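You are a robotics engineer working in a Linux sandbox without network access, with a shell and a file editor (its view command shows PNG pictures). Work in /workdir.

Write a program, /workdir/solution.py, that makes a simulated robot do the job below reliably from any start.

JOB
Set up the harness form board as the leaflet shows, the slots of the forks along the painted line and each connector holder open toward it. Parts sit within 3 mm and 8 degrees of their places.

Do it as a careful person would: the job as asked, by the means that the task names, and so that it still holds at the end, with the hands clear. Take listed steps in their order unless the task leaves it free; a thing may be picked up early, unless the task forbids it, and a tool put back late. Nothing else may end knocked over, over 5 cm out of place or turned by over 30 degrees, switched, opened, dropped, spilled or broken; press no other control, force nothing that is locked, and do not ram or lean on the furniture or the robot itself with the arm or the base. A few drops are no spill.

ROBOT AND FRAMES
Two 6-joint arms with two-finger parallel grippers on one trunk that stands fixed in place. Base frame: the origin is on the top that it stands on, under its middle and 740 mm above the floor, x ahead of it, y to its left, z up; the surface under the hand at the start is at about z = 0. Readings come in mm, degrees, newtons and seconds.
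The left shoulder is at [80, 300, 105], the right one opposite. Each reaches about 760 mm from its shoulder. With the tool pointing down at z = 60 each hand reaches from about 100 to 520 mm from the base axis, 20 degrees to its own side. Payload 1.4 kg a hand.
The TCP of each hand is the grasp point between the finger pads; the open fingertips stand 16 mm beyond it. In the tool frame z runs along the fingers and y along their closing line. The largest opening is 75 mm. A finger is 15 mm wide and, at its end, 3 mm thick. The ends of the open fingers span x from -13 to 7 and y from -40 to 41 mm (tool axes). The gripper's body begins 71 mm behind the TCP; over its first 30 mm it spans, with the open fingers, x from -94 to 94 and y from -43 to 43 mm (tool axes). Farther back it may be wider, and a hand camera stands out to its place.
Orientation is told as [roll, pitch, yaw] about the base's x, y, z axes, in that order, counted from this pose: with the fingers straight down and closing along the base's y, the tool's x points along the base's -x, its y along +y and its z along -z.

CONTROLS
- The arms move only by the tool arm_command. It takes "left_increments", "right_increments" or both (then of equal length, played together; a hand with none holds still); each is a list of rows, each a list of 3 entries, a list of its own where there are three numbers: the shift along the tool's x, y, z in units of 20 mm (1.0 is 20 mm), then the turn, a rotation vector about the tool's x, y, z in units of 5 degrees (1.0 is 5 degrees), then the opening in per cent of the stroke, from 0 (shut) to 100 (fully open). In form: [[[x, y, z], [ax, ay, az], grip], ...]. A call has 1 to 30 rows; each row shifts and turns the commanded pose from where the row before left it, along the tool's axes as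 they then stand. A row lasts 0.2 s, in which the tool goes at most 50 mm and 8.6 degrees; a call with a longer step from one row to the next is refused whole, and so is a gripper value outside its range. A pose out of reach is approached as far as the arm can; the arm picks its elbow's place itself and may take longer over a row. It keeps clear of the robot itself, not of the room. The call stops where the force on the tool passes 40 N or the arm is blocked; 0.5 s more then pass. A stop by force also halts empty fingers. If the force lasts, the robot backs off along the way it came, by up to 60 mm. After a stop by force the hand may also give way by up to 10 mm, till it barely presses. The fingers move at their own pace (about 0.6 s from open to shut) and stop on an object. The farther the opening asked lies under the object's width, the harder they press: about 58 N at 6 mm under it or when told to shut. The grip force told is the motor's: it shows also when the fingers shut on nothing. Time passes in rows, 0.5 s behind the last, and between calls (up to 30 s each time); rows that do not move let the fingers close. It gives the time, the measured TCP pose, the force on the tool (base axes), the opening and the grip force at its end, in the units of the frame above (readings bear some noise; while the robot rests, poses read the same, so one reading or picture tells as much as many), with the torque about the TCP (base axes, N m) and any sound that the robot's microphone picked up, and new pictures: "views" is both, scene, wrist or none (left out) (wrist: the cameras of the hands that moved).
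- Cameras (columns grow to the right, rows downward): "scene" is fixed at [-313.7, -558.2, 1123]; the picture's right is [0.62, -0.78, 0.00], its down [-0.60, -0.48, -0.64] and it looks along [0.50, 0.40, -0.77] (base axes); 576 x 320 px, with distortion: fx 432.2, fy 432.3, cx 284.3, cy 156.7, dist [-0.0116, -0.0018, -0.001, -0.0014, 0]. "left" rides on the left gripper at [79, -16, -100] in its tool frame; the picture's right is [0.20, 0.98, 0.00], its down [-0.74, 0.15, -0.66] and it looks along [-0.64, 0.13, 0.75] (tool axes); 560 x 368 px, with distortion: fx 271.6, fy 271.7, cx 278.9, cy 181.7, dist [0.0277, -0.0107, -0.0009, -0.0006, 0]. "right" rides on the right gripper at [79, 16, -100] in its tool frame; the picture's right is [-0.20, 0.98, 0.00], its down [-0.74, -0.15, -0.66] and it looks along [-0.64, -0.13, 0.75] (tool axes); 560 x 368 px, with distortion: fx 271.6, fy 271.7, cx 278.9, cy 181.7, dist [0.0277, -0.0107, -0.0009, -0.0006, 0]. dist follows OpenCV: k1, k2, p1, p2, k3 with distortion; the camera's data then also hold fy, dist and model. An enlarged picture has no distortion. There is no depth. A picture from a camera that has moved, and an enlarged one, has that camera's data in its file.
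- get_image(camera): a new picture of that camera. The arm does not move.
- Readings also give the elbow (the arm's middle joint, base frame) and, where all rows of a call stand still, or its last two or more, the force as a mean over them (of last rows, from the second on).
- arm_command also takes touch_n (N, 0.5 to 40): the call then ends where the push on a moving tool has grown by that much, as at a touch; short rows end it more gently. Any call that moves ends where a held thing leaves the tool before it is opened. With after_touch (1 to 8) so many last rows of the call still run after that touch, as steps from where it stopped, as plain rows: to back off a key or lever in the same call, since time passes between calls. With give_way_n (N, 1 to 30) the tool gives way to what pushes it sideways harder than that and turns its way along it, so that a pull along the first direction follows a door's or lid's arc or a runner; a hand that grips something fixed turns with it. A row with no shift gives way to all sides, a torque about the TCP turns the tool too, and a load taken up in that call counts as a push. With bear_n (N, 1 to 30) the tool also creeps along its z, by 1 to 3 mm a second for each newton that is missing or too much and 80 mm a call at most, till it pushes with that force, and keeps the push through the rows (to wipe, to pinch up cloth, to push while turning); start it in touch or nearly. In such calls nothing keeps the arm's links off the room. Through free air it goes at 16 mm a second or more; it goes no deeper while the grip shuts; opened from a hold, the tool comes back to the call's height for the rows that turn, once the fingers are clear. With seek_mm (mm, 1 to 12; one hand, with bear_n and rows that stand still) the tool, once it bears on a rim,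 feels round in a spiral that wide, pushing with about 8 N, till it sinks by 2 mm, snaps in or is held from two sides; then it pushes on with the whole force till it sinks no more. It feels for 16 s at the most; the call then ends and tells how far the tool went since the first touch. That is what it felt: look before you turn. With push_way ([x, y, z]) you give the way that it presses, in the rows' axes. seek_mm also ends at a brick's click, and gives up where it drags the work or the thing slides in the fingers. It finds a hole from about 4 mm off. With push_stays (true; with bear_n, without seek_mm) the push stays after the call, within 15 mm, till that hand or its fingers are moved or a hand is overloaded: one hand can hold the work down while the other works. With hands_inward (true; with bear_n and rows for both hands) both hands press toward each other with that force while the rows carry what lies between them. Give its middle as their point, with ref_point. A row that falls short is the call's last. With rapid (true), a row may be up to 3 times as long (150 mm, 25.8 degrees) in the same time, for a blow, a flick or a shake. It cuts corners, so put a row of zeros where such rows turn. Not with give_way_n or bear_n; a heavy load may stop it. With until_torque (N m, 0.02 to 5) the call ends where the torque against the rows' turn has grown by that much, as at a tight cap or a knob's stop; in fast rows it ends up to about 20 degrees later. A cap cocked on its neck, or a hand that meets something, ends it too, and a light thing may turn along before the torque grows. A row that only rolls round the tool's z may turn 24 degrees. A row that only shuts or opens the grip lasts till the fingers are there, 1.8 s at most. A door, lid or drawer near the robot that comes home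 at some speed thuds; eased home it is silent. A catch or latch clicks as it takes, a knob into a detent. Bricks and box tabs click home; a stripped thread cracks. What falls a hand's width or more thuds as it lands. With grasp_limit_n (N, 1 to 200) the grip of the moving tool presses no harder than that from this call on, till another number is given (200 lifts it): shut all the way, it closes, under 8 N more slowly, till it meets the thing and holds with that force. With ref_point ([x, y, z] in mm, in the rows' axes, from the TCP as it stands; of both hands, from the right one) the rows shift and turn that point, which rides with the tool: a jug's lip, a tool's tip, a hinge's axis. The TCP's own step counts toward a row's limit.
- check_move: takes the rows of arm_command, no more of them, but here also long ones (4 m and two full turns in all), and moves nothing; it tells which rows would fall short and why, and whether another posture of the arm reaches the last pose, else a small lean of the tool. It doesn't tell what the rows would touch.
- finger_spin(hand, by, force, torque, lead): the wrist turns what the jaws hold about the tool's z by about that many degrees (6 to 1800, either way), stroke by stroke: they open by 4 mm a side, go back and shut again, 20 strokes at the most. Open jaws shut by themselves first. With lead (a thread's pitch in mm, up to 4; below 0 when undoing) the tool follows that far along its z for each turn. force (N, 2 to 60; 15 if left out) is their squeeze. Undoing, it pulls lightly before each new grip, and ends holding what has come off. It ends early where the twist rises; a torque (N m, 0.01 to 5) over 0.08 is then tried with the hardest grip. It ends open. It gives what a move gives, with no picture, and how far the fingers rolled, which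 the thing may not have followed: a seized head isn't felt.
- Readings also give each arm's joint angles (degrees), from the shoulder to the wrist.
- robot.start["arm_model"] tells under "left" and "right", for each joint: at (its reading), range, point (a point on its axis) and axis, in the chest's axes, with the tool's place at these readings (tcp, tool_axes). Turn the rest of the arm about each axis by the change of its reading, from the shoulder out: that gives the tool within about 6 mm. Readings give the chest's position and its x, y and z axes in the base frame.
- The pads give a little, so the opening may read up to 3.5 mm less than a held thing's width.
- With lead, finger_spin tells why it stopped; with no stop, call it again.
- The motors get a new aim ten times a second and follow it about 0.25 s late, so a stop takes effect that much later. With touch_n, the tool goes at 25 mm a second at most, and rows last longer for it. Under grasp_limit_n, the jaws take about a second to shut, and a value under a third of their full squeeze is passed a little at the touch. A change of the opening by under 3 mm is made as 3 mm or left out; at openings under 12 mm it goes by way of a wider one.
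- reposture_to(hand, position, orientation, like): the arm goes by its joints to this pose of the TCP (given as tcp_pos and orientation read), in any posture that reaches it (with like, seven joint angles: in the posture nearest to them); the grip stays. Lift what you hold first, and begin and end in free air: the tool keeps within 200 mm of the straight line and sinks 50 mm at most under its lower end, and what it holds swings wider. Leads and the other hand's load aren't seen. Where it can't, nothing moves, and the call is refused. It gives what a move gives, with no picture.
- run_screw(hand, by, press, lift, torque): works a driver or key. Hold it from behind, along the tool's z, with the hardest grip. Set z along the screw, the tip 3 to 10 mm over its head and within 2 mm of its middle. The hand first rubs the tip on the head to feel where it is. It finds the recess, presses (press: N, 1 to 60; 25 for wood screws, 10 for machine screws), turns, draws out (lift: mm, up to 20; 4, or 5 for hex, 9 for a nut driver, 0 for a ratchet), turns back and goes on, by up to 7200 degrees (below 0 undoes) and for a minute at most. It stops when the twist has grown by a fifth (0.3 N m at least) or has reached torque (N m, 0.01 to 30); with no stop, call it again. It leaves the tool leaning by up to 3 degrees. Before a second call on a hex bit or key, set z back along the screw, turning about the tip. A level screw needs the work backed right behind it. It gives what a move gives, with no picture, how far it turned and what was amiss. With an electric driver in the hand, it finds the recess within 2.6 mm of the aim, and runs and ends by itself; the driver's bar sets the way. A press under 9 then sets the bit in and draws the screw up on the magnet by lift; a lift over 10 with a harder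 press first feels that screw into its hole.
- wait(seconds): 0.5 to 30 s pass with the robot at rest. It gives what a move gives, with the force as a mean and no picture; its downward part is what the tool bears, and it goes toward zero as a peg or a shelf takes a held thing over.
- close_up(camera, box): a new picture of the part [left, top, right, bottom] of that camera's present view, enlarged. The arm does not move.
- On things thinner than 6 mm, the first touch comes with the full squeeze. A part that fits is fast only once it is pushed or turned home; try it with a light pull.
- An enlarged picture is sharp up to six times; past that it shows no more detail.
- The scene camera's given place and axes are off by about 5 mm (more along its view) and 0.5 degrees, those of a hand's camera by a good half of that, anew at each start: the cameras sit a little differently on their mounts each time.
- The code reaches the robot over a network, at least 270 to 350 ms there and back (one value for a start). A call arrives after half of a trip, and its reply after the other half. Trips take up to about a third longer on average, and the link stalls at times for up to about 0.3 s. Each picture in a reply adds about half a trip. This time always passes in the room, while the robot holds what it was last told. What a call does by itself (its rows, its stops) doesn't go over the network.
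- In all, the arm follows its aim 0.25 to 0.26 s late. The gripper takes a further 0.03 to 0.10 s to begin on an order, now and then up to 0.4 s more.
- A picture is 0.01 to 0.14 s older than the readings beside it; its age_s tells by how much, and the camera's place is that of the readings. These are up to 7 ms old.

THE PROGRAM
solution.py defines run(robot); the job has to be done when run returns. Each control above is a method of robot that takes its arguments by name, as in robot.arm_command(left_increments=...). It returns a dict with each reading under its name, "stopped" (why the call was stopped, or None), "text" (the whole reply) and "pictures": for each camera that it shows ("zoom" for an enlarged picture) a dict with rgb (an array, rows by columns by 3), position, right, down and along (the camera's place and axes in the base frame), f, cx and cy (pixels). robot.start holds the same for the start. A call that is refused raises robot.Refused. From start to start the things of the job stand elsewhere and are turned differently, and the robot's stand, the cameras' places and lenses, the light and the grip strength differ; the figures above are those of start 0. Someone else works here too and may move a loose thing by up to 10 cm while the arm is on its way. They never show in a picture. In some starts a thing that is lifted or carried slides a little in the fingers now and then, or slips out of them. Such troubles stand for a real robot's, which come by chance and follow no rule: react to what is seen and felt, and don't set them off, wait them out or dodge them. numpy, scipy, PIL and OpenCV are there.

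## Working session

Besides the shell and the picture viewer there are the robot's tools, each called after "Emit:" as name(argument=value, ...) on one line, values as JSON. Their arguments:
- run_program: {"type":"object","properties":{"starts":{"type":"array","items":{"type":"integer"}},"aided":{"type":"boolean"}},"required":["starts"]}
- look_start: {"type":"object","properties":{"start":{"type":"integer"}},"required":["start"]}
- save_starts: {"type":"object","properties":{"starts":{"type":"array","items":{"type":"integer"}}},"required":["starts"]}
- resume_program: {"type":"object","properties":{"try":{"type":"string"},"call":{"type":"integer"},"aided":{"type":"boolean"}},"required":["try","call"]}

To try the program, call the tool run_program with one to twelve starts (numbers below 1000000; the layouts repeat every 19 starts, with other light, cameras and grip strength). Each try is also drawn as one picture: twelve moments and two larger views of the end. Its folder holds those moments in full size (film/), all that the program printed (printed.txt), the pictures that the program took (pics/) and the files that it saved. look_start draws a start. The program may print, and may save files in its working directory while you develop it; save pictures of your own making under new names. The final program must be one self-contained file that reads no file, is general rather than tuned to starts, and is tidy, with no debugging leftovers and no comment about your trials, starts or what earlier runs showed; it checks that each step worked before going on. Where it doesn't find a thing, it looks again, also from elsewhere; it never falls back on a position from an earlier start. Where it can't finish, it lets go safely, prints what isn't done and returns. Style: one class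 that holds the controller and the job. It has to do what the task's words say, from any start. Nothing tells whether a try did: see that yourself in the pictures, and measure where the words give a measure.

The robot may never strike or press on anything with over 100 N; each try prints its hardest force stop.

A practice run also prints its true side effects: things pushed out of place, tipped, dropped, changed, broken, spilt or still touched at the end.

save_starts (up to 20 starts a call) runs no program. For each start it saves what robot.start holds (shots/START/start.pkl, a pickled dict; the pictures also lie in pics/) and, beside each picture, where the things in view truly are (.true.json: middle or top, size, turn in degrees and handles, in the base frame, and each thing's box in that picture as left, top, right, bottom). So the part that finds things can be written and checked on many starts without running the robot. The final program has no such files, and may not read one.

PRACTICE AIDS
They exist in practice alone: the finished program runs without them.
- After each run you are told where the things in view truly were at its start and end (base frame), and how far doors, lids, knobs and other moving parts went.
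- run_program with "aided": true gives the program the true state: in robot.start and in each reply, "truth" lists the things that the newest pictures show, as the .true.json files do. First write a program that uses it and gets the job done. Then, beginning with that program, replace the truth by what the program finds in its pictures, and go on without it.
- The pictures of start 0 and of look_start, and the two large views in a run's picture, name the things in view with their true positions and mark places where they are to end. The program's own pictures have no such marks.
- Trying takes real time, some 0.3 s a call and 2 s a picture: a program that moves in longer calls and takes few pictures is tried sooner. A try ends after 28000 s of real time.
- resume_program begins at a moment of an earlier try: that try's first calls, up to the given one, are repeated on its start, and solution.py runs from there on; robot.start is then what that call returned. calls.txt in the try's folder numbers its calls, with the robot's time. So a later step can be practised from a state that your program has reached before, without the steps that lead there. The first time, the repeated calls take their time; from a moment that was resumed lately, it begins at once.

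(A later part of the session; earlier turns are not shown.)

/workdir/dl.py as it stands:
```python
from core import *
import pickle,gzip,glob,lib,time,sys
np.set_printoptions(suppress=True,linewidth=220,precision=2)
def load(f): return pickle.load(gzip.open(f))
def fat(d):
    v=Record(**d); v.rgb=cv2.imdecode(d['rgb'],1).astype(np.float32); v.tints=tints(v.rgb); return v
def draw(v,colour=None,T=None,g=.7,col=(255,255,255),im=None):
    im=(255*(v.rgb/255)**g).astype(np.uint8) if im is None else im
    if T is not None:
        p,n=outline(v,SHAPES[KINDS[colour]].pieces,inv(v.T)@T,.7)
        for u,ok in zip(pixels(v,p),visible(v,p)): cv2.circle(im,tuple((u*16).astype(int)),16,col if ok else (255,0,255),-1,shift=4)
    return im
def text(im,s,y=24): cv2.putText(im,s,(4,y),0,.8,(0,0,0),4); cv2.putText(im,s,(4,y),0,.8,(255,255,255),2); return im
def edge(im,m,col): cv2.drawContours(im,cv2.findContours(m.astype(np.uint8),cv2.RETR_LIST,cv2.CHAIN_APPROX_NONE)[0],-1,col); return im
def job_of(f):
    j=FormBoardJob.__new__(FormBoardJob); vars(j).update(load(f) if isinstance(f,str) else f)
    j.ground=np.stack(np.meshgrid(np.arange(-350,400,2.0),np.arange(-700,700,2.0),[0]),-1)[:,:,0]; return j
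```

```bash
cd /workdir && cat src/60_work.py src/80_run.py
```

```text
    # ----------------------------------------------------------------------------------------------- planning

    def room_for(self, part, places):
        """How far the places are from other parts and from what stands around."""
        boxes = self.part_boxes(part) + self.surroundings() + self.trunk_boxes()
        return np.min([box_distance(places, b) for b in boxes], 0)

    def awkwardness(self, places):
        """How far the places are from the distance at which an arm works best, and how much too near the mast."""
        reach = np.min([abs(norm((places - self.foot(arm)[:3, 3])[:, :2], axis=1) - 330) for arm in self.arms], 0)
        return reach + np.maximum(250 - norm(places[:, :2] - self.base[:2], axis=1), 0)

    def free_seats(self, part, seats):
        """Those of the seats that no other part stands in or lies over."""
        return [T for T, room in zip(seats, self.room_for(part, apply(seats, 25 * Z))) if room > 22]

    @staticmethod
    def is_at(part, goal):
        shift, turn = pose_difference(part.shape, part.T, goal)
        return shift < 0.1 and turn < 0.1

    def is_home(self, part):
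        return any(self.is_at(part, goal) for goal in GOALS[part.colour])

    def open_goals(self, colour):
        return [goal for goal in GOALS[colour] if not any(p.colour == colour and self.is_at(p, goal) for p in self.parts)]

    def beds(self, part, T):
        """Poses in which the part lies as at T on a free patch of the board or the table."""
        on_board = [(x, y, BOARD_TOP) for x in (-55, 0, 55) for y in (-120, -40, 40, 120)]
        places = np.array(on_board + list(product(range(-220, 221, 40), range(-440, 441, 40), [0])), float)
        room = self.room_for(part, places + 10 * Z)
        for b in self.supports()[1:]:
            room = np.where(places[:, 2] > 0, room, np.minimum(room, 10 + box_distance(places, b)))
        chosen = []
        for i in np.argsort(0.3 * self.awkwardness(places) - np.minimum(room, 90) - places[:, 2]):
            if room[i] > 48 and len(chosen) < 8 and all(norm(places[i] - place) > 75 for place in chosen):
                chosen.append(places[i])
        T = pose(-apply(T, part.shape.middle)) @ T
        T = pose(-gap_under(part.shape, T, [self.table]) * Z) @ T
        return [pose(place, turn * Z) @ T for place in chosen for turn in range(0, 360, 30)]

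    def plan(self, part, goal, avoid):
        """The next leg of the best way to get a part to its goal: which arm, which grip, and where to put it.

        The part may wait in a free hole or be laid down on the way. Tool poses near those in avoid are left out.
        """
        tools, widths, grip_costs = grips(part)
        if any(arm.held is part for arm in self.arms):
            tools, widths, grip_costs = np.r_[tools, [inv(part.in_hand)]], np.r_[widths, part.width], np.r_[grip_costs, 10]
            costs = np.full((1, 2, len(tools)), np.inf)
            costs[0, [arm.held is part for arm in self.arms], -1] = 0
        else:
            costs = 0.7 * np.array([[self.pose_costs(arm, part, part.T @ tools, widths, avoid) for arm in self.arms]])
        finals = self.free_seats(part, goal @ part.shape.turns)
        if not finals or np.isinf(costs).all():
            return None
        rest = levelled(part.shape, part.T)[0]
        groups = [finals, self.free_seats(part, SEATS)]
        groups += [self.beds(part, T) for T in ([rest] if abs(rest[2, 2]) < 0.5 else [spin(Y, 90), spin(X, 90)])]
        spots, checked, best = [part.T], {0}, None
        for level, group in enumerate(filter(len, groups)):
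            floor = self.floor_costs(group[0], part.shape, tools, widths)
            usable = np.isfinite(floor)
            spots, costs = spots + group, np.r_[costs, np.tile(floor, (len(group), 2, 1))]
            for number, arm in enumerate(self.arms):
                costs[-len(group):, number, usable] += self.reach_costs(arm, np.array(group)[:, None] @ tools[usable], avoid)
            aiming = np.multiply.outer([[False]] + [[in_hole(spot)] for spot in spots[1:]], blind_costs(part, tools))
            while True:
                total, legs = cheapest_legs(costs + aiming + (grip_costs + LEG_COST) / 2, len(finals))
                unchecked = {leg[2] for leg in legs} - checked
                if not unchecked:
                    break
                for spot, (number, arm) in product(unchecked, enumerate(self.arms)):
                    usable = np.isfinite(costs[spot, number])
                    costs[spot, number, usable] = self.pose_costs(arm, part, spots[spot] @ tools[usable], widths[usable], avoid)
                checked |= unchecked
            if legs:
                number, grip, spot = legs[0]
                best = Record(arm=self.arms[number], grip=tools[grip], width=widths[grip], spot=spots[spot], cost=total,
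                              legs=[(self.arms[n].name, tools[g], spots[s]) for n, g, s in legs])
                if total < (level + 2) * (LEG_COST + 15):
                    break
        return best

    def next_move(self, colour, avoid):
        """The part to move next and where to: one of this colour to its place, or else one that is in the way."""
        goals = self.open_goals(colour)
        loose = [p for p in self.parts if not self.is_home(p)]
        own = [p for p in loose if p.colour == colour]
        if not own or not goals:
            return None
        legs = [[self.plan(part, goal, avoid) for goal in goals] for part in own]
        costs = np.array([[leg.cost if leg else 1000 for leg in row] for row in legs])
        row, column = min(zip(*linear_sum_assignment(costs)), key=lambda pair: costs[pair])
        if legs[row][column]:
            return own[row], goals[column]
        places = np.array([self.middle(p) for p in own] + [goal[:3, 3] for goal in goals])

        def distance(T):
            return norm(places - T[:3, 3], axis=1).min()

        for part in sorted(loose, key=lambda p: distance(p.T)):
            for spare in sorted(self.free_seats(part, SPARE_SEATS), key=distance, reverse=True):
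                if distance(part.T) < 110 < distance(spare) and self.plan(part, spare, avoid):
                    return part, spare
        return None

    def reach_costs(self, arm, tools, avoid):
        """Costs for having the tool at these poses and just above them, as far as the joints go."""
        costs = np.full(tools.shape[:-2], np.inf)
        usable = (tools[..., 2, 2] < -0.34) & (abs(tools[..., 2, 1]) < 0.8)
        for who, T in avoid:
            if who is arm:
                usable &= (norm(tools[..., :3, 3] - T[:3, 3], axis=-1) > 25) | (norm(tools[..., :3, :3] - T[:3, :3], axis=(-2, -1)) > 0.3)
        T = inv(self.foot(arm)) @ tools[usable]
        if len(T):
            low, high = [joint_angles(arm.side, pose(lift * Z) @ T) for lift in (0, LIFT)]
            margin = np.minimum(self.margin(low, low - arm.errors[0]), self.margin(high, high - arm.errors[0]))
            lean = angle_between(T[:, :3, 2], -Z)
            way = norm((low - arm.errors[0] - arm.q) * (1, 1, 1, 1, 1, 0.5), axis=1)
            cost = 15 / np.maximum(margin, 1) + (lean / 15) ** 2 + 15 * abs(T[:, 2, 1]) + 0.05 * np.minimum(way, 80)
            costs[usable] = np.where(margin > 2, cost, np.inf)
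        return costs

    @staticmethod
    def room_costs(tight, wide):
        """Costs for the room that is left around the hand with the narrowest and with the widest opening."""
        return np.where(tight > 0.4, 14 / np.maximum(tight, 0.4) + 6 / np.maximum(wide, 1), np.inf)

    def floor_costs(self, spot, shape, tools, widths):
        """A first guess at the costs for the room between these grips and the top that bears the part."""
        balls, rooms = self.arms[0].balls, []
        top = BOARD_TOP if in_hole(spot) else gap_under(shape, spot, [self.table])
        for gap in (GAPS[-1], GAPS[0]):
            centres = apply(spot @ tools, balls[:, :3] + (widths[:, None, None] + gap) / 2 * balls[:, 4:] * Y)
            over_top = norm((centres - apply(spot, shape.middle))[..., :2], axis=-1) < 45
            rooms.append((centres[..., 2] - balls[:, 3] - top * over_top).min(-1))
        return self.room_costs(*rooms) + 2

    def pose_costs(self, arm, part, tools, widths, avoid):
        """Costs for holding the part with the tool at these poses: for the joints and for the room around."""
        costs = self.reach_costs(arm, tools, avoid)
        usable = np.isfinite(costs)
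        if usable.any():
            q = self.joints(arm, tools[usable])[0]
            costs[usable] += self.room_costs(*[self.clearance(arm, q, widths[usable] + gap, part)[0] for gap in (GAPS[-1], GAPS[0])])
        return costs

    # ----------------------------------------------------------------------------------------------- handling

    def opening_at(self, arm, part, T, width):
        """The widest of the usual openings for which there is room with the tool at T."""
        openings = width + np.array(GAPS)
        room = self.clearance(arm, np.tile(self.joints(arm, T)[0], (len(GAPS), 1)), openings, part)[0]
        return openings[np.argmax(room >= min(room.max(), 3.5) - 0.3)]

    def place_of(self, arm):
        """The tool's pose, as corrected by the last picture."""
        return inv(arm.drift) @ self.tool(arm)

    def glide(self, arm, T, step=10, **options):
        """Moves the tool straight to T."""
        now = self.place_of(arm)
        move = twist(inv(now) @ T)
        count = int(max(norm(move[:3]) / step, norm(move[3:]) / 3)) + 1
        path = self.joints(arm, arm.drift @ now @ untwist(np.outer(np.arange(1, count + 1) / count, move)))[0]
        return self.send(arm, self.rows(arm, path), **options)

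    def approach(self, arm, T, way, heights, tolerance):
        """Nears T along a way by steps, each of which makes up for what the soft joints left over before."""
        for height in heights:
            if not self.glide(arm, pose(height * way) @ T):
                return False
        for _ in range(4):
            miss = self.place_of(arm)[:3, 3] - T[:3, 3]
            miss -= (miss @ way) * way
            if norm(miss) < tolerance:
                break
            self.glide(arm, pose(heights[-1] * way + 0.3 * miss) @ T)
        return norm(miss) < 3

    def set_fingers(self, arm, opening):
        arm.grip = opening
        self.send(arm, self.rows(arm, [arm.q] * 2))

    def way_out(self, T):
        """The way from a grip that is nearest to straight up and runs along the pads."""
        return unit(Z - T[2, 1] * T[:3, 1])

    def hover(self, arm, T, height, back=0):
        """Takes the tool to a place above T, and back from it along the fingers, from which it can go down to T."""
        out = self.way_out(T)
        above = self.raised(arm, T, height * out - back * T[:3, 2])
        return above is not None and self.travel(arm, above, self.joints(arm, np.array([pose(LIFT * out) @ T, T]))[0])

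    def over(self, arm, T):
        """Whether the tool is about above T."""
        now = self.place_of(arm)
        offset = now[:3, 3] - T[:3, 3]
        return norm(np.cross(offset, self.way_out(T))) < 20 and norm(twist(inv(T) @ now)[3:]) < 22

    def pick(self, part, goal, avoid):
        """Looks at the part from just above, grips it and lifts it; gives the leg that this begins, or None."""
        seen = None
        for _ in range(12):
            leg = None if self.is_home(part) else self.plan(part, goal, avoid)
            if leg is None:
                break
            arm, T = leg.arm, part.T @ leg.grip
            arm.grip = self.opening_at(arm, part, T, leg.width)
            if seen is arm and self.over(arm, T @ pose(-STAND_OFF * Z)):
                self.take(arm, part, leg, avoid)
                return leg if arm.held else None
            seen = None
            if not self.hover(arm, T, LIFT + 5, STAND_OFF):
                avoid.append((arm, T))
            elif self.examine(arm, self.look(arm, part), part):
                self.place_furniture()
                seen = arm
            else:
                avoid.append((arm, T))
                self.lose(part)
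                break
        return None

    def take(self, arm, part, leg, avoid):
        """Goes down from above the part, shuts the fingers and rises; they hold it if they stop at its width."""
        T, opening = part.T @ leg.grip, arm.grip
        out = self.way_out(T)
        self.rise(arm, T, 42)
        if self.approach(arm, T, out, (LIFT, 8), 1.5) and self.approach(arm, T, out, (3, 0), 3):
            self.set_fingers(arm, 0)
            if abs(arm.opening + 1 - leg.width) < 4:
                arm.held, part.in_hand, part.width = part, inv(leg.grip), leg.width
                self.glide(arm, pose((LIFT + 2) * Z) @ T, 6)
                return
        avoid.append((arm, T))
        self.set_fingers(arm, opening)
        self.withdraw(arm, T)

    def rise(self, arm, T, height, back=0):
        """Moves the tool from near T to a height above it and back along the fingers, as far as the joints allow."""
        for shift in (height * self.way_out(T) - back * T[:3, 2], (height + back) * Z, (height + back / 2) * Z):
            above = self.raised(arm, arm.drift @ T, shift)
            if above is not None:
                self.follow(arm, [above], 15)
                return

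    def withdraw(self, arm, T):
        self.glide(arm, pose(LIFT * self.way_out(T)) @ T, 6)
        self.rise(arm, T, LIFT + 5, STAND_OFF)

    def look_in_hand(self, arm, learn=True):
        """Measures how the held part sits in the fingers; tells whether it could be made out."""
        part = arm.held
        view = self.look(arm, part, learn)
        near = self.close_up(arm, view, self.middle(part), part)
        tool = self.place_of(arm)
        fit = held_pose(near, part, tool)
        if fit.doubt < FAIR_FIT:
            part.in_hand, part.T, part.lead = inv(tool) @ fit.T, fit.T, fit.lead
        return fit.doubt < FAIR_FIT

    def bring(self, arm, goal, spot, avoid):
        """Carries the held part to just above the spot, or above the next best one; gives that spot, or None."""
        part, seen = arm.held, False
        for _ in range(12):
            if np.isinf(self.pose_costs(arm, part, spot[None] @ inv(part.in_hand), np.array([part.width]), avoid)[0]) \
                    or self.room_for(part, apply(spot, [25 * Z]))[0] < 20:
                leg = self.plan(part, goal, avoid)
                if leg is None:
                    break
                spot = leg.spot
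            T = spot @ inv(part.in_hand)
            if seen and self.over(arm, T):
                return spot
            seen = self.hover(arm, T, LIFT + 10)
            if seen:
                self.look_in_hand(arm)
            else:
                avoid.append((arm, T))
        return None

    def press(self, arm, force, turn=0, rows=4, **options):
        """Presses the held part straight down while turning it about its peg; gives the height of the peg's foot."""
        down, foot = -self.place_of(arm)[2, :3], arm.held.in_hand[:3, 3]
        self.send(arm, [[[0, 0, 0], (turn / rows / 5 * down).tolist(), 0]] * rows,
                  bear_n=force, push_way=down.tolist(), ref_point=foot.tolist(), **options)
        return apply(self.place_of(arm), foot)[2]

    def insert(self, arm, spot, attempt):
        """Presses the held part's peg into the hole under it, feeling for it if need be; tells whether it went in.

        Under the push a leaning wrist yields and drives the peg the way that the fingers point, so the aim is short.
        """
        part, entered = arm.held, BOARD_TOP - 7
        T, wiggle = spot @ inv(part.in_hand), 10 if KINDS[part.colour] == "post" else 6
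        aside = -(2 if attempt else 1.3) * T[:3, 2] * (1, 1, 0) + 1.6 * (attempt > 1) * spin(Z, 90 * attempt)[:3, 0]
        if not self.approach(arm, pose(aside) @ T, Z, (LIFT + 2, PEG_LENGTH + 2.5), 0.7):
            return False
        height = self.press(arm, 7, rows=10)
        for turn in (wiggle, -2 * wiggle, wiggle):
            if height > entered:
                height = self.press(arm, 6, turn)
        if spot[2, 3] + 1 < height < entered:
            self.press(arm, max(20 * T[2, 2] ** 2, 10), rows=6)
        self.look_in_hand(arm, learn=False)
        askew = (twist(part.T)[5] + 45) % 90 - 45
        if in_hole(part.T) and KINDS[part.colour] != "post" and abs(askew) > 2.5:
            self.press(arm, 6, np.clip(askew, -6, 6))
        return in_hole(part.T)

    def put(self, arm, goal, spot, avoid):
        """Puts the held part in its hole, or where it can be gripped better, and checks how it stands."""
        part = arm.held
        for attempt in range(6):
            spot = self.bring(arm, goal, spot, avoid)
            if spot is None:
                break
            T = spot @ inv(part.in_hand)
            if self.insert(arm, spot, attempt) if in_hole(spot) else self.lower(arm, T):
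                self.release(arm, spot)
                break
            self.glide(arm, pose((LIFT + 2) * Z) @ T, 6)
            if KINDS[part.colour] == "post":
                part.in_hand = part.in_hand @ spin(Z, 36)
        if arm.held:
            self.lay_down(arm)
        self.confirm(arm, part)

    def lower(self, arm, T):
        """Lowers the held part till it rests on what is under it; tells whether that is at T."""
        self.approach(arm, T, Z, (LIFT, 5), 3)
        self.press(arm, 3, rows=6)
        return self.place_of(arm)[2, 3] < T[2, 3] + 5

    def lay_down(self, arm):
        """Gets rid of the held part on a free patch nearby, whichever way it hangs in the fingers."""
        part = arm.held
        beds = self.beds(part, spin(Y, 180) @ part.in_hand) + self.beds(part, self.tool(arm) @ part.in_hand)
        costs = self.reach_costs(arm, np.reshape(beds, (-1, 4, 4)) @ inv(part.in_hand), [])
        for i in np.argsort(costs)[:min(12, np.isfinite(costs).sum())]:
            T = beds[i] @ inv(part.in_hand)
            if self.hover(arm, T, LIFT + 10):
                self.lower(arm, T)
                break
        self.release(arm, self.place_of(arm) @ part.in_hand)

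    def release(self, arm, spot):
        part, arm.held, T = arm.held, None, self.place_of(arm)
        part.T = spot
        self.set_fingers(arm, self.opening_at(arm, part, T, part.width))
        self.withdraw(arm, T)

    def drag(self, part):
        """Drags a part toward more room, with the shut fingertips on top of it."""
        top = np.r_[apply(part.T, 23 * Z)[:2], apply(part.T, part.shape.corners)[:, 2].max() + 5]
        ways = apply(spin(Z, np.arange(0, 360, 15)), 40 * X)
        places = self.middle(part) + np.multiply.outer((0.3, 1), ways)
        room = self.room_for(part, places).clip(None, 60)
        for b in self.supports()[1:] if self.middle(part)[2] < BOARD_TOP + 5 else ():
            room = np.minimum(room, box_distance(places, b))
        way = ways[np.argmax(room.sum(0) - 0.2 * self.awkwardness(places[1]))]
        tools = np.array([pose(top, turn * Z) @ spin(Y, 180 + lean) @ pose(-FINGERTIP * Z)
                          for turn in range(0, 360, 20) for lean in range(-60, 31, 15)])
        costs = np.array([sum(self.pose_costs(arm, part, T, np.zeros(len(T)), []) for T in (tools, pose(way) @ tools))
                          for arm in self.arms])
        for choice in np.argsort(costs, axis=None)[:min(8, np.isfinite(costs).sum())]:
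            arm, T = self.arms[choice // len(tools)], tools[choice % len(tools)]
            arm.grip = 0
            if self.hover(arm, T, LIFT + 10) and self.approach(arm, T, Z, (10, 0), 3):
                rows = [[(share * way @ T[:3, :3] / 20).tolist(), [0, 0, 0], 0] for share in [0] * 6 + [0.1] * 10]
                self.send(arm, rows, bear_n=3, push_way=(-T[2, :3]).tolist())
                self.withdraw(arm, pose(way) @ T)
                part.T, part.lead = pose(way / 2) @ part.T, 0
                self.confirm(None, part)
                return

    def confirm(self, arm, part):
        """Looks at a part till its pose is beyond doubt, from other sides if need be."""
        looks, found = [], False
        for attempt in range(4):
            if attempt:
                arm = self.look_at(self.middle(part), looks)
            if arm and self.examine(arm, self.look(arm, part), part):
                found = True
                if part.lead >= CLEAR_LEAD or KINDS[part.colour] != "holder":
                    break
        if not found:
            self.lose(part)

    # ------------------------------------------------------------------------------------------------ the steps

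    def work_on(self, colour, avoid):
        """Moves one part for a step of the leaflet; tells whether there was a move to make."""
        self.empty_hands()
        self.survey(25 if colour in self.missing() else 3)
        move = self.next_move(colour, avoid)
        if move:
            part, goal = move
            leg = self.pick(part, goal, avoid)
            if leg:
                self.put(leg.arm, goal, leg.spot, avoid)
        return bool(move)

    def loosen(self, colour, by_dragging):
        """Looks again at the loose parts that hold up a step, or drags those that are not in a hole."""
        goals = np.reshape(self.open_goals(colour), (-1, 4, 4))[:, :3, 3]
        for part in [p for p in self.parts if not self.is_home(p)]:
            if part.colour == colour or (norm(goals - self.middle(part), axis=1) < 60).any():
                if by_dragging and not in_hole(part.T):
                    self.drag(part)
                else:
                    self.confirm(None, part)

    def set_parts(self, colour):
        """Carries out one step of the leaflet, starting afresh from what is seen after each mishap."""
        avoid, standstills = [], 0
        for _ in range(10 + 6 * len(GOALS[colour])):
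            if not self.open_goals(colour) or standstills == 6:
                return
            with reported("Starting the step afresh"):
                if not self.work_on(colour, avoid):
                    avoid, standstills = [], standstills + 1
                    self.loosen(colour, by_dragging=standstills % 2 == 0)

    def empty_hands(self):
        for arm in self.arms:
            if arm.held:
                self.rise(arm, self.place_of(arm), LIFT)
                self.lay_down(arm)

    def inspect(self):
        """Looks once more at every part that has been set."""
        waiting = [p for p in self.parts if self.is_home(p)]
        while waiting:
            first = waiting.pop(0)
            arm = self.look_at(self.middle(first), [])
            if arm:
                view = self.look(arm)
                waiting = [p for p in waiting if not (p.seen is view and self.examine(arm, view, p))]
                if not self.examine(arm, view, first):
                    self.confirm(None, first)

    def set_up_board(self):
        self.learn_arms()
        self.survey(40)
        for _ in range(3):
            for colour in STEPS:
                self.set_parts(colour)
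            with reported("The inspection was cut short"):
                self.inspect()
            if not any(self.open_goals(colour) for colour in STEPS):
                return

    def park_arms(self):
        for arm in self.arms:
            self.park(arm)

    def run(self):
        for stage in (self.set_up_board, self.empty_hands, self.park_arms):
            with reported("Stopped"):
                stage()
        for colour in STEPS:
            if self.open_goals(colour):
                print(f"Not done: {len(self.open_goals(colour))} {colour} {KINDS[colour]}(s) not set")
def run(robot):
    FormBoardJob(robot).run()
```

```bash
cd /workdir && cat build.py devwrap.py ed.py rep.py seg.py; ls
```

```text
import glob,sys
body='\n\n'.join(open(f).read() for f in sorted(glob.glob('/workdir/src/[1-8]*.py'))).replace('\n\n\n    #','\n\n    #')
open('/workdir/core.py','w').write(body)
if len(sys.argv)>1 and sys.argv[1]=='final': open('/workdir/solution.py','w').write(body)
elif len(sys.argv)>1: open('/workdir/solution.py','w').write(body+'\n\n'+open('/workdir/devwrap.py').read()+('\n\n'+open(sys.argv[1]).read() if sys.argv[1]!='dev' else ''))
# ---- DEV WRAPPER (not in the final file)
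import pickle as _pk, time as _tm, traceback as _tb, os as _os, gzip as _gz
np.set_printoptions(suppress=True, linewidth=220, precision=2)
LIMIT=900
class Spy:
    def __init__(s, robot):
        s._r=robot; s.start=robot.start; s.Refused=robot.Refused; s.truth={}; s.n=0; s.t=robot.start.get('time',0); s.pics=0; s.last=robot.start; s.real=0; s.hard=[]; s.all=[]
        s.keep(robot.start)
    def keep(s,r):
        if r.get('truth') is not None:
            s.now=r['truth']
            for t in r['truth']:
                s.all=[u for u in s.all if not(u['name']==t['name'] and norm(np.subtract(u['centre'],t['centre']))<15)]+[t]
    def __getattr__(s,name):
        def f(**k):
            if s.n>LIMIT: raise KeyboardInterrupt
            t0=_tm.time(); r=getattr(s._r,name)(**k); s.real+=_tm.time()-t0; s.n+=1; s.t=r.get('time',s.t); s.pics+=len(r.get('pictures',{})); s.keep(r)
            if 'left_tcp_pos' in r: s.last=r
            if name=='check_move':
                if 'short' in r['text']: log('CHECK',r['text'][:400].replace('\n',' | '))
            elif name not in('close_up','get_image'):
                ex=[l for l in r['text'].split('\n') if not l.startswith(('time','left_','right_','chest','head pan','stops so far','hardest press','left joints allow','right joints allow'))]
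                if ex or r['stopped']: log('REPLY',ex)
                s.hard=[l for l in r['text'].split('\n') if l.startswith(('hardest','stops so'))]
            return r
        return f
def log(*a): print(f'[{SPY.n} {SPY.t:.0f}s]',*a,flush=True)
NAMES={'blue':'routing fork','yellow':'corner post','red':'red connector holder','green':'green connector holder','black':'black connector holder'}
def true_base():
    best=None
    for t in SPY.all:
        if t['name']=='peg block':
            s=np.sign(apply(pose((*JOB.base[:2],0),JOB.base[2]*Z),t['centre'])[1])
            b=twist(pose((20,295*s,11))@inv(pose(t['centre'],(t['yaw']+90)*Z)))[[0,1,5]]; e=norm((b-JOB.base)*(1,1,3))
            if best is None or e<best[0]: best=e,b
    bl=[t for t in SPY.all if t['name']=='peg block'][:2]
    if len(bl)==2 and bl[0]['yaw']==bl[1]['yaw'] and abs(norm(np.subtract(bl[0]['centre'],bl[1]['centre']))-590)<2:
        d=np.subtract(bl[0]['centre'],bl[1]['centre']); d*=np.sign(d[1])
        return twist(pose((20,0,11))@inv(pose(np.mean([t['centre'] for t in bl],0),np.degrees(np.arctan2(-d[0],d[1]))*Z)))[[0,1,5]]
    return best[1] if best and best[0]<25 else JOB.base
def truth_of(colour,place):
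    b=true_base(); B=pose((*b[:2],0),b[2]*Z)
    c=[dict(t,w=apply(B,t['centre']),wyaw=t['yaw']+b[2]) for t in SPY.all[::-1] if t['name']==NAMES.get(colour,colour)]
    return min(c,key=lambda t:norm(t['w']-place)) if c else None
def describe(colour,T):
    sh=SHAPES[KINDS[colour]]; m=apply(T,sh.middle); t=truth_of(colour,m); tilt=angle_between(T[:3,2],Z); yaw=np.degrees(np.arctan2(T[1,0],T[0,0]))
    s=f'{colour} at {m.round(1)} tilt {tilt:.1f} yaw {yaw:.1f}'+(f' up {T[2,:3].round(2)}' if tilt>10 else '')
    if t is not None:
        p=360/len(sh.turns); s+=f" | err {(m-t['w']).round(1)} dtilt {tilt-t['tilt']:.1f}"+(f" dyaw {(yaw-t['wyaw']+p/2)%p-p/2:.1f}" if t['tilt']<10 else '')
    return s
def slim(v):
    return dict(rgb=cv2.imencode('.png',v.rgb.clip(0,255).astype(np.uint8))[1],T=v.T,f=v.f,centre=v.centre,size=v.size,q=v.q,**{k:getattr(v,k) for k in('depth','clutter','gripper','ground') if hasattr(v,k)})
def dump(name,o):
    with _gz.open(f'{name}_{SPY.n:04d}.pkz','wb',compresslevel=1) as f: _pk.dump(o,f)
_identify=identify
def identify(view,part,place,supports):
    t0=_tm.time(); f=_identify(view,part,place,supports); colour=part.colour
    log('ID',describe(colour,f.T),f'doubt {f.doubt:.2f} lead {f.lead:.2f}',np.array(getattr(f,'terms',0)),f'dist {norm(place-view.T[:3,3]):.0f} {_tm.time()-t0:.1f}s')
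    dump('id',dict(view=slim(view),colour=colour,place=place,supports=supports,T=f.T,doubt=f.doubt,truth=truth_of(colour,place),T0=part.T,lead0=part.lead))
    return f
_held=held_pose
def held_pose(view,part,tool):
    t0=_tm.time(); f=_held(view,part,tool); colour,in_hand=part.colour,part.in_hand
    log('HELD',colour,'change',twist(inv(tool@in_hand)@f.T).round(1),f'doubt {f.doubt:.2f} lead {f.lead:.2f}',np.array(getattr(f,'terms',0)),f'{_tm.time()-t0:.1f}s',describe(colour,f.T))
    dump('held',dict(view=slim(view),colour=colour,tool=tool,in_hand=in_hand,T=f.T,doubt=f.doubt,truth=truth_of(colour,apply(f.T,part.shape.middle)),T0=part.T,lead0=part.lead))
    return f
def spy_on(name,before=None,after=None):
    if not hasattr(FormBoardJob,name): return
    f=getattr(FormBoardJob,name)
    def g(self,*a,**k):
        m=before(self,*a,**k) if before else None
        r=f(self,*a,**k)
        if after: after(self,r,m,*a,**k)
        return r
    setattr(FormBoardJob,name,g)
spy_on('sight_board',lambda s,arm,v,*a:(len(arm.sightings),s.tool(arm,v.q)),lambda s,r,m,arm,v,*a:len(arm.sightings)>m[0] and log('SIGHT',arm.name,len(arm.sightings),'q',v.q.round(),'before',twist(arm.sightings[-1].inverse@m[1]).round(1),'after',twist(arm.sightings[-1].inverse@s.tool(arm,v.q)).round(1)))
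def _furn(s,r,m):
    o=[]
    for b in s.blocks:
        t=truth_of('peg block',b.T[:3,3]); o.append((twist(b.T)[[0,1,5]].round(),t and np.r_[t['w'][:2],(t['wyaw']+180)%180-90].round()))
    t=truth_of('form board leaflet',X); e=s.leaflet.T@inv(spin(Y,28)@pose((40,0,150)))@pose(96.5*X)
    log('FURN',*[x for p in o for x in p],'leaflet',twist(e)[[0,1,5]].round(),t and np.r_[t['w'][:2],t['wyaw']+90].round())
spy_on('place_furniture',None,_furn)
spy_on('lose',lambda s,p:log('LOSE',p.colour,s.middle(p).round()))
spy_on('register',lambda s,arm,v,c,p,w,e:log('BLOB',arm.name,c,p.round(),w))
spy_on('look_at',lambda s,p,l,*a:log('INSPECT',p.round(),len(l)))
spy_on('take_in',None,lambda s,r,m,arm,v,*a:dump('raw',slim(v)))
spy_on('find_way',None,lambda s,r,m,arm,g,*a:a and log('NOWAY' if r is None else 'DETOUR',arm.name,arm.q.round(),g.round(),s.clearance(arm,np.array([arm.q,g]))))
def gname(G): return f"lean {np.degrees(np.arctan2(G[2,0],-G[2,2])):.0f} close {np.degrees(np.arctan2(-G[0,1],G[1,1])):.0f} tip {apply(G,16*Z).round()}"
QUIET=[]
spy_on('next_move',lambda s,*a:(QUIET.append(1),_tm.time())[1],lambda s,r,m,c,*a:(QUIET.clear(),log('NEXT',c,f'{_tm.time()-m:.1f}s',r and (describe(r[0].colour,r[0].T),r[1][:2,3]))))
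for _n in('insert','lower','lay_down','release','take','inspect'): spy_on(_n,None,lambda s,r,m,*a,_n=_n:log(_n.upper(),r,[x.name for x in s.arms if x.held]))
spy_on('plan',lambda s,*a:_tm.time(),lambda s,r,m,p,*a:QUIET or log('PLAN',p.colour,f'{_tm.time()-m:.1f}s',r and f'{r.cost:.0f}',r and [f"{n} {gname(G)} -> {S[:3,3].round()} {'up' if S[2,2]>.9 else 'bed'}" for n,G,S in getattr(r,'legs',[(r.arm.name,r.grip,r.spot)])]))
spy_on('glide',None,lambda s,r,m,arm,T,*a,**k:log('glide',r,'miss',(s.place_of(arm)[:3,3]-T[:3,3]).round(1),twist(s.place_of(arm)@inv(T))[3:].round(1),'F',arm.force,'op',arm.opening,k or ''))
spy_on('set_fingers',None,lambda s,r,m,arm,o,*a,**k:log('FINGERS',o,'->',arm.opening,SPY.last[arm.name+'_gripper_force'],'F',arm.force))
spy_on('press',lambda s,arm,*a,**k:s.place_of(arm),lambda s,r,m,arm,*a,**k:log('PRESS',a,k,f'-> {r:.1f} moved',twist(s.place_of(arm))[:3]-m[:3,3],twist(s.place_of(arm)@inv(m))[3:].round(1),'F',arm.force))
def _tb_on(name):
    f=getattr(FormBoardJob,name)
    def g(self,*a,**k):
        try: return f(self,*a,**k)
        except Exception as e:
            if not isinstance(e,RuntimeError): print('TRACE',_tb.format_exc()[-1200:].replace('\n',' | '))
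            raise
    setattr(FormBoardJob,name,g)
for _n in('work_on','loosen','set_up_board','inspect'): _tb_on(_n)
spy_on('loosen',lambda s,*a,**k:(log('NUDGE',a,k),dump('state',state(s))))
def state(s):
    d={k:v for k,v in vars(s).items() if k not in('robot','ground')}
    d['arms']=[Record(**dict(vars(a),held=None)) for a in s.arms]
    d['parts']=[Record(**dict(vars(p),seen=None)) for p in s.parts]
    return d
def main(job): job.run()
def run(robot):
    global SPY,JOB
    SPY=Spy(robot); t0=_tm.time()
    try:
        JOB=FormBoardJob(SPY); main(JOB)
    except BaseException: print(_tb.format_exc()[-900:])
    dump('state',state(JOB))
    print('\n'*3000); print(f'calls {SPY.n} pics {SPY.pics} sim {SPY.t:.0f}s real {_tm.time()-t0:.0f}s (robot {SPY.real:.0f}s)',*SPY.hard,*globals().get('NOTE',[]))
import re
def sub(f,a,b):
    f='/workdir/'+f; s=open(f).read(); assert s.count(a)==1,(s.count(a),a); open(f,'w').write(s.replace(a,b))
def func(f,name,new):
    """replace a def (method or function) by new text"""
    f='/workdir/'+f; L=open(f).read().split('\n')
    i=[k for k,l in enumerate(L) if re.match(rf'(    )?def {name}\(',l)]; assert len(i)==1,(name,i); i=i[0]
    ind=len(L[i])-len(L[i].lstrip()); j=i+1
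    while j<len(L) and (not L[j].strip() or len(L[j])-len(L[j].lstrip())>ind): j+=1
    while not L[j-1].strip(): j-=1
    if L[i-1].strip().startswith('@'): i-=1
    L[i:j+(0 if new else 1+(ind==0))]=new.strip('\n').split('\n') if new else []; open(f,'w').write('\n'.join(L))
H,G,V,P,J,K='src/10_head.py','src/20_geom.py','src/30_vision.py','src/40_parts.py','src/50_job.py','src/60_work.py'
# rep.py <runglob>: one compact event line per run
import sys,glob,re
for d in sorted(glob.glob('runs/'+sys.argv[1])):
    o=[]
    for l in open(d+'/printed.txt'):
        m=re.match(r'\[(\d+) (\d+)s\] (\w+) (.*)',l)
        if not m:
            if l.strip(): o.append('«'+l.strip()[:150]+'»')
            continue
        n,t,k,r=m.groups()
        if k=='NEXT': o.append(f'\n {n}:{r.split()[0][:3]}'+('-NONE' if 'None' in r else '' if 'up [' not in r else '_')+(f'({r.split()[1]})' if float(r.split()[1][:-1])>6 else '')) if len(sys.argv)>2 else o.append(f'| {n}:{r.split()[0][:3]}'+('-NONE' if 'None' in r else '' if 'up [' not in r else '_')+(f'({r.split()[1]})' if float(r.split()[1][:-1])>6 else ''))
        elif k=='TAKE' and '[]' in r: o.append(f'MISS{n}')
        elif k=='INSERT': o.append('in' if r.startswith('True') else f'NOTIN{n}')
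        elif k=='LOWER': o.append('bed' if r.startswith('True') else f'NOBED{n}')
        elif k in('LAY_DOWN','NUDGE'): o.append(f'{k}{n}')
        elif k=='LOSE': o.append(f'lose-{r[:3]}{n}')
        elif k=='INSPECT' and r[0]=='[': o.append('i')
        elif k in('ID','HELD') and float(re.search(r'doubt ([\d.]+)',r)[1])>=.8: o.append(f'{k.lower()}?{r[:3]}{n}')
        elif k=='NOWAY': o.append('noway')
        elif k=='CHECK': o.append('chk')
        elif k=='REPLY' and not re.search('as much as was asked',r): o.append(f'R{n}')
    s=[];
    for x in o:
        if s and s[-1][0]==x: s[-1][1]+=1
        else: s.append([x,1])
    print(d[5:],' '.join(x+(f'*{c}' if c>1 else '') for x,c in s)[:3000])
# seg.py run from to [exclude-regex]
import sys,re,glob
ex=sys.argv[4] if len(sys.argv)>4 else 'SIGHT|FURN'
for l in open(glob.glob('runs/'+sys.argv[1])[0]+'/printed.txt'):
    m=re.match(r'\[(\d+) \d+s\] (.*)',l)
    if m and int(sys.argv[2])<=int(m[1])<=int(sys.argv[3]) and not re.search(ex,l):
        print(m[1],re.sub(r'(\d)\.(?=[ \]])',r'\1',re.sub(r' +',' ',m[2])).replace('[ ','[').replace(' ]',']').replace('-0 ','0 ').replace('-0]','0]')[:210])
__pycache__
an1.py
an2.py
an3.py
an4.py
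an5.py
an6.py
an7.py
an8.py
an9.py
build.py
core.py
devwrap.py
dl.py
dv.py
e1.py
e10.py
e11.py
e2.py
e3.py
e4.py
e5.py
e6.py
e7.py
e8.py
e9.py
ed.py
hs.py
ids.py
lay.py
lib.py
pics
rep.py
runs
seg.py
shots
solution.py
src
src_bak10
start0
t1.py
t10.py
t11.py
t12.py
t13.py
t14.py
t15.py
t2.py
t3.py
t4.py
t5.py
t6.py
t7.py
t8.py
t9.py
tmp
x1.py
x2.py
x3.py
x4.py
x5.py
```

```bash
cd /workdir && cat t8.py t12.py t11.py hs.py; ls runs; du -sh runs; df -h /workdir | tail -1; cp -r src src_bak21
```

```text
# t8.py <runglob> held|id : refit dumps, compare with truth
from dl import *
from multiprocessing import Pool
cv2.setNumThreads(1)
def err(d,T):
    t=d['truth']; sh=SHAPES[KINDS[d['colour']]]
    if t is None: return np.zeros(5)
    p=360/len(sh.turns); yaw=np.degrees(np.arctan2(T[1,0],T[0,0])); m=apply(T,sh.middle)
    return np.r_[m-t['w']+.5*Z,angle_between(T[:3,2],Z)-t['tilt'],((yaw-t['wyaw']+p/2)%p-p/2)*(t['tilt']<30)*(not(d['colour']=='yellow' and 33<t['w'][2]<50))]
def one(f):
    d=load(f); v=fat(d['view']); sh=SHAPES[KINDS[d['colour']]]
    if '015_' in f and 'tool' in d:
        w={'holder':30 if abs(d['in_hand'][1,1])>.7 else 32,'fork':26 if abs(d['in_hand'][1,1])>.7 else 16,'post':20.8 if apply(inv(d['in_hand']),5*Z)[2]>50 else 14}[KINDS[d['colour']]]
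        v.depth=np.where(v.gripper>0,np.minimum(gripper_depth(v,inv(d['tool'])@v.T,w-1)[1],v.ground),v.depth)
    part=Record(colour=d['colour'],shape=sh,T=d['T0'],lead=d['lead0'],in_hand=d.get('in_hand')); t0=time.time()
    r=held_pose(v,part,d['tool']) if 'tool' in d else identify(v,part,d['place'],d['supports'])
    r.view=None
    return f,d['colour'],d['doubt'],err(d,d['T']),r,err(d,r.T),time.time()-t0
if __name__=='__main__':
    R=Pool(2).map(one,[f for f in sorted(glob.glob(f'runs/{sys.argv[1]}/{sys.argv[2]}_*')) if len(sys.argv)<4 or abs(load(f)['in_hand'][1,3])<1e-6]); ims=[]
    for f,c,d0,e0,r,e,t in R:
        if r.doubt>.65 or norm(e[:3])>(4 if sys.argv[2]=='held' else 7) or abs(e[3])>4 or abs(e[4])>8:
            print(f[10:-4],c,f'{d0:.2f}->{r.doubt:.2f} lead {r.lead:.2f}',np.array(r.terms),e.round(1)); ims.append(text(draw(fat(load(f)['view']),c,r.T),f[14:-4]))
    for k,dk in((3,lambda x:x[2]),(5,lambda x:x[4].doubt)): print(len(R),'fail',sum(dk(x)>.8 for x in R),'unclear',sum(dk(x)>.45 for x in R),'p50/p90',*np.percentile([abs(x[k]) for x in R],[50,90],axis=0))
    print('time',np.mean([x[-1] for x in R]))
    if ims: lib.sheet(ims[:20],5,f=.5)
from dl import *
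ims=[]
for f in sys.argv[1:]:
    d=load(glob.glob('runs/'+f+'*')[0]); v=fat(d.get('view',d))
    im=draw(v,d.get('colour'),d['T'] if 'view' in d else None)
    dm=cv2.applyColorMap(np.clip(v.depth/2,0,255).astype(np.uint8),cv2.COLORMAP_JET)
    ims.append(np.hstack([im,dm]))
cv2.imwrite('tmp/m.png',np.vstack(ims)[...,::-1])
from dl import *
j=job_of(sys.argv[1])
def gname(G): return f"lean {np.degrees(np.arctan2(G[2,0],-G[2,2])):.0f} close {np.degrees(np.arctan2(-G[0,1],G[1,1])):.0f} tip {apply(G,16*Z).round()}"
for p in j.parts: p.shape=SHAPES[KINDS[p.colour]]
for p in j.parts:
    if not j.is_home(p):
        t=time.time(); r=j.plan(p,j.open_goals(p.colour)[0],[])
        print(p.colour,f'{time.time()-t:.1f}s',r and (round(r.cost),[f"{n} {gname(G)} -> {S[:3,3].round()} {'up' if S[2,2]>.9 else 'bed'}" for n,G,S in r.legs]))
from dl import *
ims=[]
for a in sys.argv[1:]:
    r,ns=a.split(':')
    for n in ns.split(','):
        f=[x for x in glob.glob(f'runs/{r}/*_{int(n):04d}.pkz') if 'raw' not in x and 'state' not in x][0]
        d=load(f); v=fat(d['view']); ims.append(text(draw(v,d['colour'],d['T']),f"{r.split('start')[-1]}:{n} {d['doubt']:.2f}"))
lib.sheet(ims,4 if len(ims)>6 else 3,f=.62)
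002_start1
003_start17
004_start0
006_start0
007_start23
008_start13
008_start9
009_start13
010_start12
010_start14
010_start17
010_start3
011_start17
012_start17
014_start0
015_start0
015_start4
016_start4
017_start0
018_start14
018_start2
018_start4
019_start100
019_start101
019_start102
019_start112
019_start96
019_start98
020_start0
021_start117
021_start122
021_start123
021_start124
021_start125
021_start126
021_start127
021_start129
021_start130
021_start132
022_start0
3.4G	runs
/dev/vda        252G  4.9G   77G   6% /
```

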